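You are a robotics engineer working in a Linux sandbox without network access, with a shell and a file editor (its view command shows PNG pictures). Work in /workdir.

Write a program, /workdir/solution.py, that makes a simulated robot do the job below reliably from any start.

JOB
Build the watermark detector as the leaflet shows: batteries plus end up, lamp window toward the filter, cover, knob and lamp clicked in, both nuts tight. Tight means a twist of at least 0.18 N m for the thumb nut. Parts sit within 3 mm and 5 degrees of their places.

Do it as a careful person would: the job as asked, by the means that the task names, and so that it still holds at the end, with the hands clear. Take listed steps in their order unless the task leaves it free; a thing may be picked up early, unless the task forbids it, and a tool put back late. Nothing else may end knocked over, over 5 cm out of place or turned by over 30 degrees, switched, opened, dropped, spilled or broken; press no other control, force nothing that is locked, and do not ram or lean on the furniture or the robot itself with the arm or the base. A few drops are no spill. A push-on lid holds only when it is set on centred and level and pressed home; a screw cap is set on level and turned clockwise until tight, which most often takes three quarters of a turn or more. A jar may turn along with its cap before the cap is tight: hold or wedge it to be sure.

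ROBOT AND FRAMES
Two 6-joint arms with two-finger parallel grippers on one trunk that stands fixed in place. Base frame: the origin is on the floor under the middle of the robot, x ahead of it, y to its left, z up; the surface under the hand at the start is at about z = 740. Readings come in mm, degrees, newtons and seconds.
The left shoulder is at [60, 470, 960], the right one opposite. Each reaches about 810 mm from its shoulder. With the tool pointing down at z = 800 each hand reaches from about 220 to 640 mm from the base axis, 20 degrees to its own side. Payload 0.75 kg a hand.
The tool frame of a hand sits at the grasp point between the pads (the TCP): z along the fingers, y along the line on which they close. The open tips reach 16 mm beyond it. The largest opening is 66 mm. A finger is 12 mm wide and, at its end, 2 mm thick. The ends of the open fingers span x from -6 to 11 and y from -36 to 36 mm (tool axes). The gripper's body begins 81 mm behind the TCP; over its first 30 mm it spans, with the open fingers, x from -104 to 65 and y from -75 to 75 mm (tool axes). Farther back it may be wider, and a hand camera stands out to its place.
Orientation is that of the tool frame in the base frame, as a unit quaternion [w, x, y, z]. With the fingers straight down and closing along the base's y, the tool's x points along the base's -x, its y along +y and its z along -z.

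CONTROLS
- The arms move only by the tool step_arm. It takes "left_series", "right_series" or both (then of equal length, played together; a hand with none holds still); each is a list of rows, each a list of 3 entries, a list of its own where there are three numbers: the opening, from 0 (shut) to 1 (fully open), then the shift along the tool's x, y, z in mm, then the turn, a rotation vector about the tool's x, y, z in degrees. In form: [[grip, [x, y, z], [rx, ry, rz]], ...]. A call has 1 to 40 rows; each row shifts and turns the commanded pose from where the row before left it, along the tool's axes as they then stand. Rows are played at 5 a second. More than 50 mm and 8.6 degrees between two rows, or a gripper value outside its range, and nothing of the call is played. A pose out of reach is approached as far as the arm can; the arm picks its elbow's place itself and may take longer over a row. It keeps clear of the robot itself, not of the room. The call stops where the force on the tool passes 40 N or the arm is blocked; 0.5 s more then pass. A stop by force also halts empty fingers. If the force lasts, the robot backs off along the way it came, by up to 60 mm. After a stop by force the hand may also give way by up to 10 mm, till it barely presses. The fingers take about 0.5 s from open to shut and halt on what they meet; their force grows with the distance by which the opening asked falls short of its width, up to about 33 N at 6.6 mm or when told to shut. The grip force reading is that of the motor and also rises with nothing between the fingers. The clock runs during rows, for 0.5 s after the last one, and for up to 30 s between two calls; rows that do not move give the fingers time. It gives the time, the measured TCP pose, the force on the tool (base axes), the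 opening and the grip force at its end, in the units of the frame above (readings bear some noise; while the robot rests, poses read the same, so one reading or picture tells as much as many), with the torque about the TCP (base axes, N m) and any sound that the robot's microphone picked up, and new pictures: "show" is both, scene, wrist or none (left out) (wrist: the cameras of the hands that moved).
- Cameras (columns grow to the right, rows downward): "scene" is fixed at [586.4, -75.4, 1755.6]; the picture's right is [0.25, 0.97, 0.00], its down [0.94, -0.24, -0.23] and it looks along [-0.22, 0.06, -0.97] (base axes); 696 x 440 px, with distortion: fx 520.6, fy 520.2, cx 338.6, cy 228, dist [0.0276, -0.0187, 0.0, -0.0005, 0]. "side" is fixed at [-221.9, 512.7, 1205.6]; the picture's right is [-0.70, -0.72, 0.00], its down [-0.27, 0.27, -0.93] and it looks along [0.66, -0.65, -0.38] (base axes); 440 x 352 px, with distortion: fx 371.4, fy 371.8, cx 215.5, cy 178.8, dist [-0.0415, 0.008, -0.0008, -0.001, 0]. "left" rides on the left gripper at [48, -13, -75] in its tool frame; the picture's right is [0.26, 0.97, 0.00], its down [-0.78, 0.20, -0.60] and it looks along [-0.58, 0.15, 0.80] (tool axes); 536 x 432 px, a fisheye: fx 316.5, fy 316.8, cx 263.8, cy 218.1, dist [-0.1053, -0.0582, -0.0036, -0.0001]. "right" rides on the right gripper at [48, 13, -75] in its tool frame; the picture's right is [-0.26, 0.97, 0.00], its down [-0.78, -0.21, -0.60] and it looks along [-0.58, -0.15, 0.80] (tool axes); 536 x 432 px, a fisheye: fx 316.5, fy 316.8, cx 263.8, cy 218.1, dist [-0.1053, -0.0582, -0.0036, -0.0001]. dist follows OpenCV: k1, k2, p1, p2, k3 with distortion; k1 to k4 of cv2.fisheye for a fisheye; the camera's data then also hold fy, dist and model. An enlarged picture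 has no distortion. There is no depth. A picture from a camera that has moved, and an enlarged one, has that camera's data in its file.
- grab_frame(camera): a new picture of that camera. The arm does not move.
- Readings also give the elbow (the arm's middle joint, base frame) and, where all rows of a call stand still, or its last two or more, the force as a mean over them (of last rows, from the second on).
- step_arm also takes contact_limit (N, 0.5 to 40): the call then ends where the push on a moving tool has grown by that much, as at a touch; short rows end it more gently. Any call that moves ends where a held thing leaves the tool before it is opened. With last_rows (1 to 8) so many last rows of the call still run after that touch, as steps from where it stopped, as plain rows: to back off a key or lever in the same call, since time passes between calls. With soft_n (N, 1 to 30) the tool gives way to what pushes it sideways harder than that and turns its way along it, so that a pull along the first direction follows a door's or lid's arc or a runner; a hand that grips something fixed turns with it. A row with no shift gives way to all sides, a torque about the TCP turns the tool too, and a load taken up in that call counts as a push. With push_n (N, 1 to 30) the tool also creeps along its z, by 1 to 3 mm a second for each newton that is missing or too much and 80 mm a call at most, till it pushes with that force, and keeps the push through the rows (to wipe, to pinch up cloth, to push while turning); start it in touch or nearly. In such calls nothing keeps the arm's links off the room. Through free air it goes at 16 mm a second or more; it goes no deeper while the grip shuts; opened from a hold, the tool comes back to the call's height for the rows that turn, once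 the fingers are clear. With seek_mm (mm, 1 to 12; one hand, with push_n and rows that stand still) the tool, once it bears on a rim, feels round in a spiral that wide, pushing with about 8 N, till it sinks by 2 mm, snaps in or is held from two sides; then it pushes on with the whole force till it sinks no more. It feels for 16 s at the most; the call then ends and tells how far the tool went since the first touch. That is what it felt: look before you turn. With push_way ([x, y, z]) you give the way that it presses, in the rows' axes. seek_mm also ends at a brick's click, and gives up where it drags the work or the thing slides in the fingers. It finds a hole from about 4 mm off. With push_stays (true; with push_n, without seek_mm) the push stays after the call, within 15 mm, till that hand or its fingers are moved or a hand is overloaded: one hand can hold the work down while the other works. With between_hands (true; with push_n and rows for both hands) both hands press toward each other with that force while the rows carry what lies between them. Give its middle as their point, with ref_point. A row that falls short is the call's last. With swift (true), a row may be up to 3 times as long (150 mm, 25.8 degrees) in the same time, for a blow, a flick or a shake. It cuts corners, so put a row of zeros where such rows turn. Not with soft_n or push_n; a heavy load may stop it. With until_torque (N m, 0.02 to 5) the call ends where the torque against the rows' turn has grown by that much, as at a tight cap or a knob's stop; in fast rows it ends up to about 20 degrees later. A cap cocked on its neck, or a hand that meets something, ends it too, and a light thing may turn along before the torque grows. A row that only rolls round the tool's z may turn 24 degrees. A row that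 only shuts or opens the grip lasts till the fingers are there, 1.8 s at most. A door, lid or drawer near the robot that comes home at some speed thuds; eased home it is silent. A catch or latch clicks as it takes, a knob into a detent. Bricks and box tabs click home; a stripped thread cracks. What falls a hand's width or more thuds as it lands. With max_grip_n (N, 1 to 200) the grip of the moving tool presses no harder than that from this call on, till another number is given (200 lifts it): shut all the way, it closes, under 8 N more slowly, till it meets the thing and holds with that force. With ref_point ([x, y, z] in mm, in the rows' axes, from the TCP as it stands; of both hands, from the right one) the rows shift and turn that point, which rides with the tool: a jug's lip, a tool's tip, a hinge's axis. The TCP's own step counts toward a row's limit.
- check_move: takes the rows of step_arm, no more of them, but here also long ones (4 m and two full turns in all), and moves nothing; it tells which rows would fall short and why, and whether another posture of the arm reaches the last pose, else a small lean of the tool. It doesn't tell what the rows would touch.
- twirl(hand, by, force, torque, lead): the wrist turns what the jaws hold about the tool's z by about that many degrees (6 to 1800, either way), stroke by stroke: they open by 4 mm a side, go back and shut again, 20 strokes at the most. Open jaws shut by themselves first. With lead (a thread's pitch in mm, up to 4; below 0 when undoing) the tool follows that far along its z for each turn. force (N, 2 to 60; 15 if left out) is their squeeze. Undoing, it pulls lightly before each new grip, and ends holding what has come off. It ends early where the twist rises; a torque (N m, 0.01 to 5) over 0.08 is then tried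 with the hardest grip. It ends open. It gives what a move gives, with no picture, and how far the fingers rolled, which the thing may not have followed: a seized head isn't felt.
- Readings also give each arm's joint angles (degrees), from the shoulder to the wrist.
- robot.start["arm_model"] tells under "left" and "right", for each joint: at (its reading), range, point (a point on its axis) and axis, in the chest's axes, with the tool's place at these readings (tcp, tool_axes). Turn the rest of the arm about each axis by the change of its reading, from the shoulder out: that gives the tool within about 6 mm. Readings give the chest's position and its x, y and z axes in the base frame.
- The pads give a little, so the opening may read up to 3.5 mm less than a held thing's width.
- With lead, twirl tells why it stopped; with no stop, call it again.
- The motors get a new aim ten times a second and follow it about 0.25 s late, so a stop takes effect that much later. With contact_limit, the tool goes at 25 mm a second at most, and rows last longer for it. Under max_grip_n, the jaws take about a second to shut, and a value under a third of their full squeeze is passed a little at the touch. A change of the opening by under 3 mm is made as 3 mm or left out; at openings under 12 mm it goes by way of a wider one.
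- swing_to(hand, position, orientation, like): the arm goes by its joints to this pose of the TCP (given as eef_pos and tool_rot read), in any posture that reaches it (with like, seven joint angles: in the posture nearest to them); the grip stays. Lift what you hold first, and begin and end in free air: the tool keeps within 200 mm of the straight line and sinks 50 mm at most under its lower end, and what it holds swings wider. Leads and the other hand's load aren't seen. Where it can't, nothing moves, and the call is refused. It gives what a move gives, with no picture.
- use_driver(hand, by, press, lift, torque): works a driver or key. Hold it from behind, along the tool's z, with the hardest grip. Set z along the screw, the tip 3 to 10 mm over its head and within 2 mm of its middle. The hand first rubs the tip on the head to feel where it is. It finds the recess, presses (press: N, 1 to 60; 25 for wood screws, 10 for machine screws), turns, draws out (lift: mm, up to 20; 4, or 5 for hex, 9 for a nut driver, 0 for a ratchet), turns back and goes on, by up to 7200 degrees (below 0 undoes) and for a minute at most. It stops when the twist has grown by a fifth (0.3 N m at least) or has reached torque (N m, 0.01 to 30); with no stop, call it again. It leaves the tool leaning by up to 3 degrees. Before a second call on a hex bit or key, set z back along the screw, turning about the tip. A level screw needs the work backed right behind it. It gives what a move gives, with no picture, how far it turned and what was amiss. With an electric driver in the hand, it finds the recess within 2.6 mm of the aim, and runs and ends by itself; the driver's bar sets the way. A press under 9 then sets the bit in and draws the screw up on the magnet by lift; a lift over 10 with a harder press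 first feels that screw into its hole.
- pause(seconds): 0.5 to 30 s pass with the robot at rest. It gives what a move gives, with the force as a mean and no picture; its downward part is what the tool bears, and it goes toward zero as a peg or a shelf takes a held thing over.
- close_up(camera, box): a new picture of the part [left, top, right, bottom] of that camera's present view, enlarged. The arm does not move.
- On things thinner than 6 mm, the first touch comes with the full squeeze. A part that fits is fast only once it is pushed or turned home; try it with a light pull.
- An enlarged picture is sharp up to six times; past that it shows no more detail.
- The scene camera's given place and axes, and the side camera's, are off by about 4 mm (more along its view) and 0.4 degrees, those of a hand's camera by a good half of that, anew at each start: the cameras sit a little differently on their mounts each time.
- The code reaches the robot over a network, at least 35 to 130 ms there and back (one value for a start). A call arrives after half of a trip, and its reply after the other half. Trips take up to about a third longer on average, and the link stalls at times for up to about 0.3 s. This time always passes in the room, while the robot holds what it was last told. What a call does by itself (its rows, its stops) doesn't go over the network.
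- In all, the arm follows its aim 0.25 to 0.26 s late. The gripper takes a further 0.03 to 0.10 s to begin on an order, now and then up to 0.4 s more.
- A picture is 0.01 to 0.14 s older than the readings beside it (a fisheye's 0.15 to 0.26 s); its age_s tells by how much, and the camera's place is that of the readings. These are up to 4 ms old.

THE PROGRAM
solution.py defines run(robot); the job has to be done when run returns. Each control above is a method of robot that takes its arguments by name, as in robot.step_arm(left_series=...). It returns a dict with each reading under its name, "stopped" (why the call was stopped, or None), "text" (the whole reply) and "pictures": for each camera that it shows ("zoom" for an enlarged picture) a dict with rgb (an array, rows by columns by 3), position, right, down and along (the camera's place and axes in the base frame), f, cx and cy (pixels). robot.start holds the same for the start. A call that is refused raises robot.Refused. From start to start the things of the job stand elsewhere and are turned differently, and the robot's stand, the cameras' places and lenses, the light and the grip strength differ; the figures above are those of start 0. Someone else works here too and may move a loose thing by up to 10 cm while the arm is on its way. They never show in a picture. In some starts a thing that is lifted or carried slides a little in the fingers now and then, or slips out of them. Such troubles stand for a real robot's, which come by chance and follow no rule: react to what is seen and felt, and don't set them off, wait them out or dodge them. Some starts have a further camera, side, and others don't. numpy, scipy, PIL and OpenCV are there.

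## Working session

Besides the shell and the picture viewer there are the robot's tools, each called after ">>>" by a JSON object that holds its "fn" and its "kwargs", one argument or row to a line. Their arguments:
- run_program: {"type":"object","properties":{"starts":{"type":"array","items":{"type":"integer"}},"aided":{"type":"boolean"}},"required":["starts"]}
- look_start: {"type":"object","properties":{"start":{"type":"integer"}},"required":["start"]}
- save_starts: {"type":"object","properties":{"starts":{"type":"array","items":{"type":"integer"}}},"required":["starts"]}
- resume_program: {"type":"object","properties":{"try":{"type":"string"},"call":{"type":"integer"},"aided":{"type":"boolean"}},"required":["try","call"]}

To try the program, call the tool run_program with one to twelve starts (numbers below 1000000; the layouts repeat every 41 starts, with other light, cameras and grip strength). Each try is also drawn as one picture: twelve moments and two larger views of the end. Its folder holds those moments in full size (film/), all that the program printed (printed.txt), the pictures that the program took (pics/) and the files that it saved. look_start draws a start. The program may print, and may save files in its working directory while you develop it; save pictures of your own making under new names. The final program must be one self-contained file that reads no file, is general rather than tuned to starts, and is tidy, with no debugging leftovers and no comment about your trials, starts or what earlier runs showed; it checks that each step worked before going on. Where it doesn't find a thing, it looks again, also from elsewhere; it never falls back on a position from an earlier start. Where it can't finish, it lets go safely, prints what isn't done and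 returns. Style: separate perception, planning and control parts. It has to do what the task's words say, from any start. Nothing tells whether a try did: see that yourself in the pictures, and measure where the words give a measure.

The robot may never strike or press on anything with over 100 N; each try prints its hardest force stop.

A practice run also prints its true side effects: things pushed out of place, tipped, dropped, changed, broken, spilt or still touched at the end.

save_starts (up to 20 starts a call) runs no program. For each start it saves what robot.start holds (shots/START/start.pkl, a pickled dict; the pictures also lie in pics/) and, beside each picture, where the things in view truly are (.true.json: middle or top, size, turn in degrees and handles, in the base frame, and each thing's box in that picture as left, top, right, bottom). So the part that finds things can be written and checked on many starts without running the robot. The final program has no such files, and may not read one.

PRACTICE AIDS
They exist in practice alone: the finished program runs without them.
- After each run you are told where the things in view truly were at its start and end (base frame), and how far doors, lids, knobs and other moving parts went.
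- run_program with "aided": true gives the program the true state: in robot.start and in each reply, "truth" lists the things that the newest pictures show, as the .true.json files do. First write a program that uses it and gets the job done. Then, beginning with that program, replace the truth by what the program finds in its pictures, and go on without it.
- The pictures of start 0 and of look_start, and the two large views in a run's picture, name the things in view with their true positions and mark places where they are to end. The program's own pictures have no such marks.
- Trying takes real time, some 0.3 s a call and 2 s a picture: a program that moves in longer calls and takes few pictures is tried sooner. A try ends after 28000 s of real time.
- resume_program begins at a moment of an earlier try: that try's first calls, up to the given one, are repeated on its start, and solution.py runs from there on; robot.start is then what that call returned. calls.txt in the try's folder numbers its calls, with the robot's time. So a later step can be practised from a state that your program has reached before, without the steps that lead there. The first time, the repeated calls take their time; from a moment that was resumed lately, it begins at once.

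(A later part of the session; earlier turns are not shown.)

```bash
cd /workdir; ls; ls runs | tail -20; wc -l src/*.py; ps aux | grep -v grep | grep -E 'mem.log|sleep' | head
```

```text
dev
pics
runs
shots
solution.py
src
start0
view
017_start12
017_start15
017_start2
017_start23
017_start3
017_start37
017_start5
017_start6
017_start7
017_start8
018_start0
018_start1
018_start12
018_start2
018_start3
018_start37
018_start5
018_start6
018_start7
018_start8
    82 src/a_geometry.py
    57 src/b_kinematics.py
   293 src/c_models.py
   389 src/d_tracking.py
   406 src/e_survey.py
   317 src/f_planning.py
   213 src/g_control.py
   271 src/h_skills.py
   226 src/i_job.py
  2254 total
agent    24100  0.0  0.0   7696  3296 ?        S    14:10   0:00 sleep 60
```

```bash
cd /workdir; cat src/i_job.py
```

```text
# ======================================================================================
# The job
# ======================================================================================

ATTEMPTS = 7
STUDS = [socket for socket in SOCKETS if socket.kind is NUT]


class Job:
    """Builds the detector step by step, and takes up a step anew where it went wrong."""

    def __init__(self, robot):
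        self.robot, self.scene = robot, Scene()
        self.tracker, self.eyes = self.scene.tracker, Eyes(robot, self.scene)
        self.hands = Hands(robot, self.scene, self.eyes)
        self.fitted, self.calibrated, self.tight = {}, False, False

    def open_sockets(self):
        return [socket for socket in SOCKETS if socket not in self.fitted]

    def survey(self):
        """Looks over the table from above, and with the hands' cameras for what is missing then."""
        for arm in self.hands.arms.values():
            self.hands.park(arm)
        if not self.eyes.survey():
            raise Trouble("the case is not in sight")
        if not self.calibrated:
            for arm in self.hands.arms.values():
                self.hands.calibrate(arm)
            self.calibrated = True
        if self.scene.missing_kinds():
            self.search()

    def search(self):
        for point in Planner(self.scene).search_points():
            arm = self.hands.peer(point, 180, [250])
            if arm:
                self.eyes.seek(arm.hand, arm.picture())
            if not self.scene.missing_kinds():
                return

    def free_hand(self, arm):
        """Gets a hand empty and into free air, whatever it was doing."""
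        part = self.hands.held(arm)
        arm.relax()
        if part and arm.gap > 3:
            arm.rise(30)
            self.hands.look(arm, part)
            self.hands.set_down(arm)
            return
        if part:
            self.scene.lose(part)
        elif arm.opening == 0:
            arm.set_fingers(opening_for(arm.gap, RELEASE_ROOM))
        arm.rise(np.clip(TABLE + 150 - arm.hand.pose()[2, 3], 0, 90))

    def attempt(self, step, *arguments):
        """Does a step; after a trouble it frees the hands, looks over the table and tries again."""
        for attempt in range(ATTEMPTS):
            try:
                for arm in self.hands.arms.values():
                    if attempt and not arm.parked:
                        self.free_hand(arm)
                if self.scene.stale:
                    self.survey()
                return step(*arguments)
            except (Trouble, self.robot.Refused) as trouble:
                print(f"trouble: {trouble}")
                self.scene.stale = True
        raise Trouble("a step failed too often")

    def relocate(self, route, socket=None, shunned=None):
        arm = self.hands.take(route)
        self.hands.lift(arm)
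        self.hands.set_down(arm, socket, shunned)
        if self.scene.stale:
            self.survey()

    def make_room(self):
        """Slides the case to where the arms reach its open sockets, after clearing its way."""
        for _ in SOCKETS:
            planner = Planner(self.scene, self.scene.case)
            step, in_way = planner.station(self.open_sockets() or STUDS)
            if step is None or not step.any():
                return
            if not in_way:
                return self.hands.slide_case(step)
            swept = planner.swept_by(self.scene.case.pose(), step)
            route = next(filter(None, (Planner(self.scene, part).route(part, None, swept) for part in in_way)), None)
            if route is None:
                raise Trouble("the case's way cannot be cleared")
            self.relocate(route, None, swept)

    def gather(self):
        """Brings far parts nearer while the case is still low enough to reach over."""
        for socket in self.open_sockets():
            for part in self.scene.loose_parts():
                if part.kind is socket.kind and part.kind is not FILTER and part in self.scene.things:
                    route = Planner(self.scene, part).route(part, socket)
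                    if route and not route.direct and lean_of(route.grasp.tool) > 25:
                        self.relocate(route, socket)

    def unblock(self, part):
        """Moves the nearest neighbour away from a part that no hand can take."""
        def distance(other):
            return np.linalg.norm(other.middle() - part.middle()) - other.kind.radius

        around = fill(np.zeros_like(self.scene.table), ring(110, 16) + part.middle()[:2], 1, CELL)
        for other in sorted(self.scene.loose_parts(), key=distance):
            route = other is not part and distance(other) < 110 and Planner(self.scene, other).route(other, None, around)
            if route:
                return self.relocate(route, None, around)
        raise Trouble(f"no hand can take the {part.kind.name}")

    def find_window(self, lamp):
        for bearing in sorted(wrap(yaw_of(lamp.pose()) + np.array([90, -90])), key=abs, reverse=True):
            if not lamp.front_known:
                self.hands.inspect(lamp, bearing)

    def fetch(self, socket):
        """Gets a part into a hand in such a way that it can be fitted. Returns the arm and the part's seat."""
        for _ in range(7):
            parts = [part for part in self.scene.loose_parts() if part.kind is socket.kind]
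            if not parts:
                raise Trouble(f"the {socket.kind.name} is not in sight")
            if not Planner(self.scene).fitting_grasps(socket):
                self.make_room()
            if socket.kind is LAMP:
                self.find_window(parts[0])
            routes = filter(None, (Planner(self.scene, part).route(part, socket) for part in parts))
            route = min(routes, key=lambda route: route.cost, default=None)
            if route is None:
                self.unblock(parts[0])
            elif not route.direct:
                self.relocate(route, socket)
            else:
                arm = self.hands.take(route)
                self.hands.lift(arm)
                cost, seat = Planner(self.scene, route.part).entry(arm.side, self.hands.grasp_on(arm), socket, 3)
                if cost < np.inf:
                    return arm, seat
                self.hands.set_down(arm, socket)
        raise Trouble(f"the {socket.kind.name} cannot be taken as it must be held")

    def confirm(self, arm, part, socket, seat):
        """Checks that a part that has been let go sits on its seat, if need be from other sides."""
        self.tracker.attach(part, self.scene.case, [0.6, 0.6, 0.2, 0.3, 0.3, 1.0], self.scene.case.pose() @ seat)
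        self.fitted[socket] = part
        if part not in self.hands.look(arm, part) and not any(self.hands.inspect(part, bearing) for bearing in (180, 120, -120)):
            self.scene.lose(self.fitted.pop(socket))
            raise Trouble(f"the {part.kind.name} does not sit in its place")

    def fit(self, socket):
        if socket in self.fitted:
            return
        arm, seat = self.fetch(socket)
        part, arm.clicks = self.hands.held(arm), 0
        self.hands.enter(arm, socket, seat)
        if socket.kind is NUT:
            seat = shift(z=THREAD_START - socket.seat) @ seat
            self.hands.lower(arm, self.scene.case.pose() @ seat)
            arm.roll(np.clip(150 - arm.command[5], 10, 120), 12, SNUG_TORQUE)
        else:
            self.hands.push_home(arm, socket, seat)
        self.hands.release(arm, self.scene.case, RELEASE_ROOM)
        self.confirm(arm, part, socket, seat)

    def slack(self, socket):
        """How far a nut is above its seat."""
        return self.fitted[socket].local[2, 3] - socket.seat

    def screw(self, socket, depth, torque=None):
        """Screws a nut down by a depth, or till it meets a torque. Returns whether it did."""
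        return self.hands.turn_nut(self.fitted[socket], socket, 360 * depth / THREAD_PITCH, torque)

    def run_down(self, socket):
        """Screws a nut down to just above the bridge; pressed at one end alone, the bridge would tip."""
        for _ in range(3):
            if self.slack(socket) < 2.2 or self.screw(socket, self.slack(socket) - 1, SNUG_TORQUE):
                return
        raise Trouble("the nut does not run down")

    def tighten(self):
        """Draws the nuts snug and then tight, by turns, and checks that the bridge lies level."""
        low, high = sorted(STUDS, key=self.slack)
        for socket in (high, low):
            self.screw(socket, self.slack(socket) + 2, SNUG_TORQUE)
        low, high = sorted(STUDS, key=self.slack)
        if self.slack(high) - self.slack(low) > 2.8:
            self.screw(low, -1)
            raise Trouble("the bridge has tipped")
        if not all([self.screw(socket, 1.5, TIGHT_TORQUE) for socket in (high, low, high)][1:]):
            raise Trouble("a nut does not get tight")
        self.tight = True

    def build(self):
        self.hands.fold_up()
        self.attempt(self.make_room)
        self.attempt(self.gather)
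        for socket in SOCKETS:
            self.attempt(self.fit, socket)
            if socket in STUDS:
                self.attempt(self.run_down, socket)
        self.attempt(self.tighten)

    def finish(self):
        """Lets go of everything, takes the hands clear and tells what is not done."""
        for arm in self.hands.arms.values():
            for _ in range(3):
                try:
                    if not arm.parked:
                        self.free_hand(arm)
                        self.hands.park(arm)
                except (Trouble, self.robot.Refused) as trouble:
                    print(f"trouble: {trouble}")
        undone = [f"fitting the {socket.kind.name}" for socket in self.open_sockets()] + ["tightening the nuts"] * (not self.tight)
        print("not done: " + ", ".join(undone) if undone else "the detector is built")


def run(robot):
    job = Job(robot)
    try:
        job.build()
    except (Trouble, robot.Refused) as trouble:
        print(f"giving up: {trouble}")
    job.finish()
```

```bash
cd /workdir; cat src/h_skills.py
```

```text
# ======================================================================================
# Control: what the hands can do under the eyes of their cameras
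# ======================================================================================

SNUG_TORQUE, TIGHT_TORQUE = 0.15, 0.27


class Hands:
    """The skills of the two arms. One arm works at a time, while the other is parked."""

    def __init__(self, robot, scene, eyes):
        self.scene, self.tracker, self.eyes = scene, scene.tracker, eyes
        self.arms = {side: Arm(robot, hand) for side, hand in self.tracker.hands.items()}

    def look(self, arm, focus=None):
        return self.eyes.look(arm.hand, arm.picture(), focus)

    def watch(self, arm, thing, shift_allowed=25, turn_allowed=30):
        """Looks at a thing that has to be about where it was. Returns all things seen."""
        before = thing.pose()
        seen = self.look(arm, thing)
        if thing not in seen and thing in self.scene.loose_parts():
            self.scene.lose(thing)
        change = six_of(inverse(before) @ thing.pose())
        turned = np.linalg.norm(change[3:5] if thing.kind.is_round else change[3:])
        if thing not in seen or np.linalg.norm(change[:3]) > shift_allowed or turned > turn_allowed:
            raise Trouble(f"the {thing.kind.name} is not where it was")
        return seen

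    def peer(self, point, bearing, distances=(180, 240)):
        """Takes a hand's camera to see a point from about a bearing. Returns the arm, or None."""
        viewpoint = Planner(self.scene).viewpoint(point, bearing, distances)
        if viewpoint is None:
            return None
        arm = self.arms[viewpoint[0]]
        arm.opening = FULL_GAP
        self.travel(arm, viewpoint[1])
        return arm

    def inspect(self, thing, bearing):
        """Looks at a thing from a bearing. Returns whether it was seen."""
        arm = self.peer(thing.middle(), bearing)
        return arm is not None and thing in self.look(arm, thing)

    def mind_table(self):
        """Keeps away from wherever a loose thing may have been moved meanwhile."""
        for thing in self.eyes.glance():
            if thing is self.scene.case:
                raise Trouble("the case has been moved")
            self.scene.doubt(thing)

    def held(self, arm):
        return next((thing for thing in self.scene.things if thing.parent is arm.hand), None)

    def grasp_on(self, arm):
        return Grasp(inverse(self.held(arm).local), arm.gap + 1)

    def travel(self, arm, goal):
        """Takes a hand that is in free air to a pose, over all that stands between."""
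        for other in self.arms.values():
            if other is not arm:
                self.park(other)
        if arm.adrift:
            arm.swing(tool_pose(arm.side, arm.command))
        part = self.held(arm)
        load = apply(part.local, skin_of(part.kind)) if part else NO_LOAD
        path = Planner(self.scene, part).path(arm.side, arm.hand.pose(), goal, max(arm.gap, arm.opening), load)
        if path is None:
            raise Trouble(f"the {arm.side} arm has no free path")
        arm.move(path, 0.55 if part else 0.8)
        arm.learn_sag()

    def park(self, arm):
        if not arm.parked:
            self.travel(arm, PARKED[arm.side])
            arm.parked = arm.adrift = True

    def fold_up(self):
        """Takes both arms from their start to where they leave the table in view."""
        for side, arm in self.arms.items():
            arm.swing(PARKED[side])
            arm.parked = True

    def calibrate(self, arm):
        """Looks at the kit in a few postures, from which the tracker learns the arm's errors."""
        toward = self.scene.case.pose()[:2, 3] - SHOULDER[arm.side][:2]
        bearing = np.degrees(np.arctan2(toward[1], toward[0]))
        for radius, height, tilt, roll in ((440, 960, 15, 0), (510, 910, 0, 50), (510, 910, 0, -50)):
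            place = SHOULDER[arm.side][:2] + unit(toward) * min(radius, np.hypot(*toward))
            self.travel(arm, upright(*place, bearing + roll, height) @ turn(y=180 - tilt))
            self.look(arm)

    def reach(self, arm, goal, slack=1.5):
        """Brings an open hand that is near a pose exactly there, but for some slack in its height."""
        for _ in range(3):
            if arm.hand.pose()[2, 3] < goal[2, 3] - slack - 0.5:
                arm.glide(shift(z=5) @ goal)
            arm.trim(arm.hand, goal, (0.8, 1.5), 4)
            height = arm.hand.pose()[2, 3] - goal[2, 3]
            if height < slack:
                return
            arm.dip(height)
        if arm.hand.pose()[2, 3] > goal[2, 3] + 4:
            raise Trouble("the fingers bear on something")

    def grip(self, arm, thing, grasp):
        """Closes a hand on a thing."""
        over = max(12.0, thing.top() + 4 - apply(thing.pose() @ grasp.tool, [0, 0, TIP])[2])
        arm.opening = opening_for(grasp.width, PICK_ROOM)
        self.travel(arm, shift(z=over + 22) @ thing.pose() @ grasp.tool)
        self.watch(arm, thing, 10, 12)
        arm.glide(shift(z=over) @ thing.pose() @ grasp.tool)
        arm.trim(arm.hand, shift(z=over) @ thing.pose() @ grasp.tool, ((arm.opening - grasp.width) / 4, 2.5), 5)
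        arm.glide(shift(z=2) @ thing.pose() @ grasp.tool)
        self.look(arm, thing)
        self.reach(arm, thing.pose() @ grasp.tool, 1.5 if min(thing.kind.size) < 20 and thing.kind is not FILTER else 2.5)
        arm.set_fingers(0)
        if not max(2, grasp.width - 18) < arm.gap < grasp.width + 4:
            raise Trouble(f"the fingers missed the {thing.kind.name}")

    def take(self, route):
        """Grips a part, which rides on the hand from then on. Returns the arm."""
        arm = self.arms[route.side]
        self.grip(arm, route.part, route.grasp)
        self.tracker.attach(route.part, arm.hand, [1.0, 1.0, 0.5, 1.0, 1.0, 2.0])
        return arm

    def lift(self, arm):
        arm.rise(30)
        self.watch(arm, self.held(arm))
        self.mind_table()

    def lower(self, arm, goal):
        """Lowers a held part straight toward a goal, till it bears on something."""
        part = self.held(arm)
        while (height := part.pose()[2, 3] - goal[2, 3]) > 3:
            step = min(height, 14)
            arm.glide(shift(z=height - step) @ goal @ inverse(part.local), 0.2)
            if part.pose()[2, 3] - goal[2, 3] > height - 0.4 * step:
                break
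        for _ in range(5):
            if arm.dip(4) < 1.0:
                break

    def release(self, arm, parent, room):
        """Lets go of a part that now rests on the table (no parent) or on the case."""
        part = self.held(arm)
        self.tracker.attach(part, parent, in_space(1, 1.5))
        arm.relax()
        arm.set_fingers(opening_for(arm.gap + 1, room))
        arm.rise(part.top() + TIP + 18 - arm.hand.pose()[2, 3])

    def set_down(self, arm, socket=None, shunned=None):
        """Puts a held part on the table, where it can be taken for a socket or is out of a shunned area."""
        part = self.held(arm)
        planner = Planner(self.scene, part)
        for fitting in (planner.fitting_grasps(socket) if socket else [], []):
            goal = planner.set_down(part.kind, arm.side, self.grasp_on(arm), fitting, shunned)
            if goal is not None:
                break
        else:
            raise Trouble(f"there is no room for the {part.kind.name}")
        self.travel(arm, shift(z=20) @ goal @ inverse(part.local))
        self.look(arm, part)
        self.lower(arm, goal)
        self.release(arm, None, PICK_ROOM)
        self.tracker.attach(part, None, on_table(2, 2), shift(*(part.pose() - goal)[:2, 3]) @ goal)
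        self.watch(arm, part)

    def enter(self, arm, socket, seat):
        """Brings a held part's foot into the mouth of its socket."""
        part, case = self.held(arm), self.scene.case
        depth, leeway = (2.2, 2.5) if socket.mouth - socket.seat > 4 else (0.0, 0.9)

        def mouth(height=0.0):
            return case.pose() @ shift(z=socket.mouth - socket.seat + height) @ seat

        self.travel(arm, mouth(20) @ inverse(part.local))
        for _ in range(4):
            if case not in self.watch(arm, part):
                self.mind_table()
            arm.glide(mouth(6) @ inverse(part.local))
            self.watch(arm, part)
            arm.trim(part, mouth(), (0.4, 10 if part.kind.is_round else 0.4), 8)
            for rubs in range(4):
                arm.dip(part.pose()[2, 3] - mouth(-5)[2, 3], insist=part.pose()[2, 3] > mouth(2)[2, 3])
                self.watch(arm, part)
                miss = (part.pose() - mouth())[:3, 3]
                if miss[2] < -depth and np.hypot(*miss[:2]) < leeway:
                    return
                arm.rub(part, mouth(), 0.5 + rubs)
            arm.glide(mouth(16) @ inverse(part.local))
        raise Trouble(f"the {part.kind.name} does not go in")

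    def push_home(self, arm, socket, seat):
        """Takes a held part from the mouth of its socket to its seat, and through its click."""
        part, case = self.held(arm), self.scene.case
        for last_try in (False, False, True):
            self.lower(arm, case.pose() @ seat)
            for force in (8, 14, 20, 25, 30):
                if socket.clicks and not arm.clicks:
                    arm.press(force)
            arm.relax()
            self.look(arm, part)
            if socket.clicks and arm.clicks or self.scene.is_seated(part, socket) and (last_try or not socket.clicks):
                return
            arm.rise(5)
            arm.trim(part, case.pose() @ seat, (0.4, 10 if part.kind.is_round else 0.4), 4)
        raise Trouble(f"the {part.kind.name} does not go home")

    def slide_case(self, step):
        """Draws the case over the table by one of its brackets."""
        case = self.scene.case
        planner = Planner(self.scene, case)
        picks = planner.picks(CASE, shift(*step) @ case.pose(), Planner(self.scene).picks(CASE, case.pose()))
        if not picks:
            raise Trouble("the case cannot be moved within reach")
        _, side, grasp = picks[0]
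        arm = self.arms[side]
        self.grip(arm, case, grasp)
        self.mind_table()
        if self.scene.stale:
            raise Trouble("something may lie in the case's way")
        start, before = arm.hand.pose(), case.pose()
        arm.glide(shift(*(step + 6 * unit(step))) @ start, 0.15)
        arm.relax()
        self.tracker.attach(case, None, on_table(4, 3), shift(*(arm.hand.pose() - start)[:2, 3]) @ before)
        arm.set_fingers(opening_for(grasp.width, PICK_ROOM))
        arm.rise(95)
        self.watch(arm, case)

    def go_to_nut(self, socket):
        """Sets an open hand round the nut on a stud. Returns the arm and the span of its strokes."""
        planner = Planner(self.scene)
        strokes = {arm: planner.stroke(side, socket) for side, arm in self.arms.items()}
        arm = min(strokes, key=lambda arm: strokes[arm][0] + arm.parked)
        cost, tool, span = strokes[arm]
        if cost == np.inf:
            raise Trouble("no hand can turn the nut")
        arm.opening = NUT_OPENING
        tool = inverse(self.scene.case.pose()) @ tool
        self.travel(arm, shift(z=36) @ self.scene.case.pose() @ tool)
        self.watch(arm, self.scene.case)
        arm.glide(shift(z=2) @ self.scene.case.pose() @ tool)
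        return arm, span

    def turn_nut(self, nut, socket, angle, torque=None):
        """Turns a nut clockwise by an angle, stroke by stroke. Returns whether it met the torque."""
        arm, span = self.go_to_nut(socket)
        start, end = span if angle > 0 else span[::-1]
        pace = 2 if torque == TIGHT_TORQUE else 15
        turned, met = 0.0, False
        for _ in range(45):
            self.look(arm, nut)
            goal = arm.hand.pose()
            goal[:3, 3] = (self.scene.case.pose() @ socket.at(socket.seat + 5 + TIP))[:3, 3]
            self.reach(arm, goal, 2.5)
            arm.relax()
            arm.set_fingers(0)
            if abs(arm.gap - NUT.size[0]) > 5:
                raise Trouble("the fingers missed the nut")
            rolled, met = arm.roll(min(angle - turned, end - arm.command[5], 40 * pace * np.sign(angle), key=abs), pace, torque)
            turned, met = turned + rolled, met or torque == TIGHT_TORQUE and arm.twist() > torque
            nut.local = shift(z=-THREAD_PITCH * rolled / 360) @ nut.local
            arm.set_fingers(NUT_OPENING)
            if met or abs(turned) > abs(angle) - 15:
                break
            arm.roll(start - arm.command[5], 23)
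        arm.rise(36)
        self.look(arm, nut)
        return met
```

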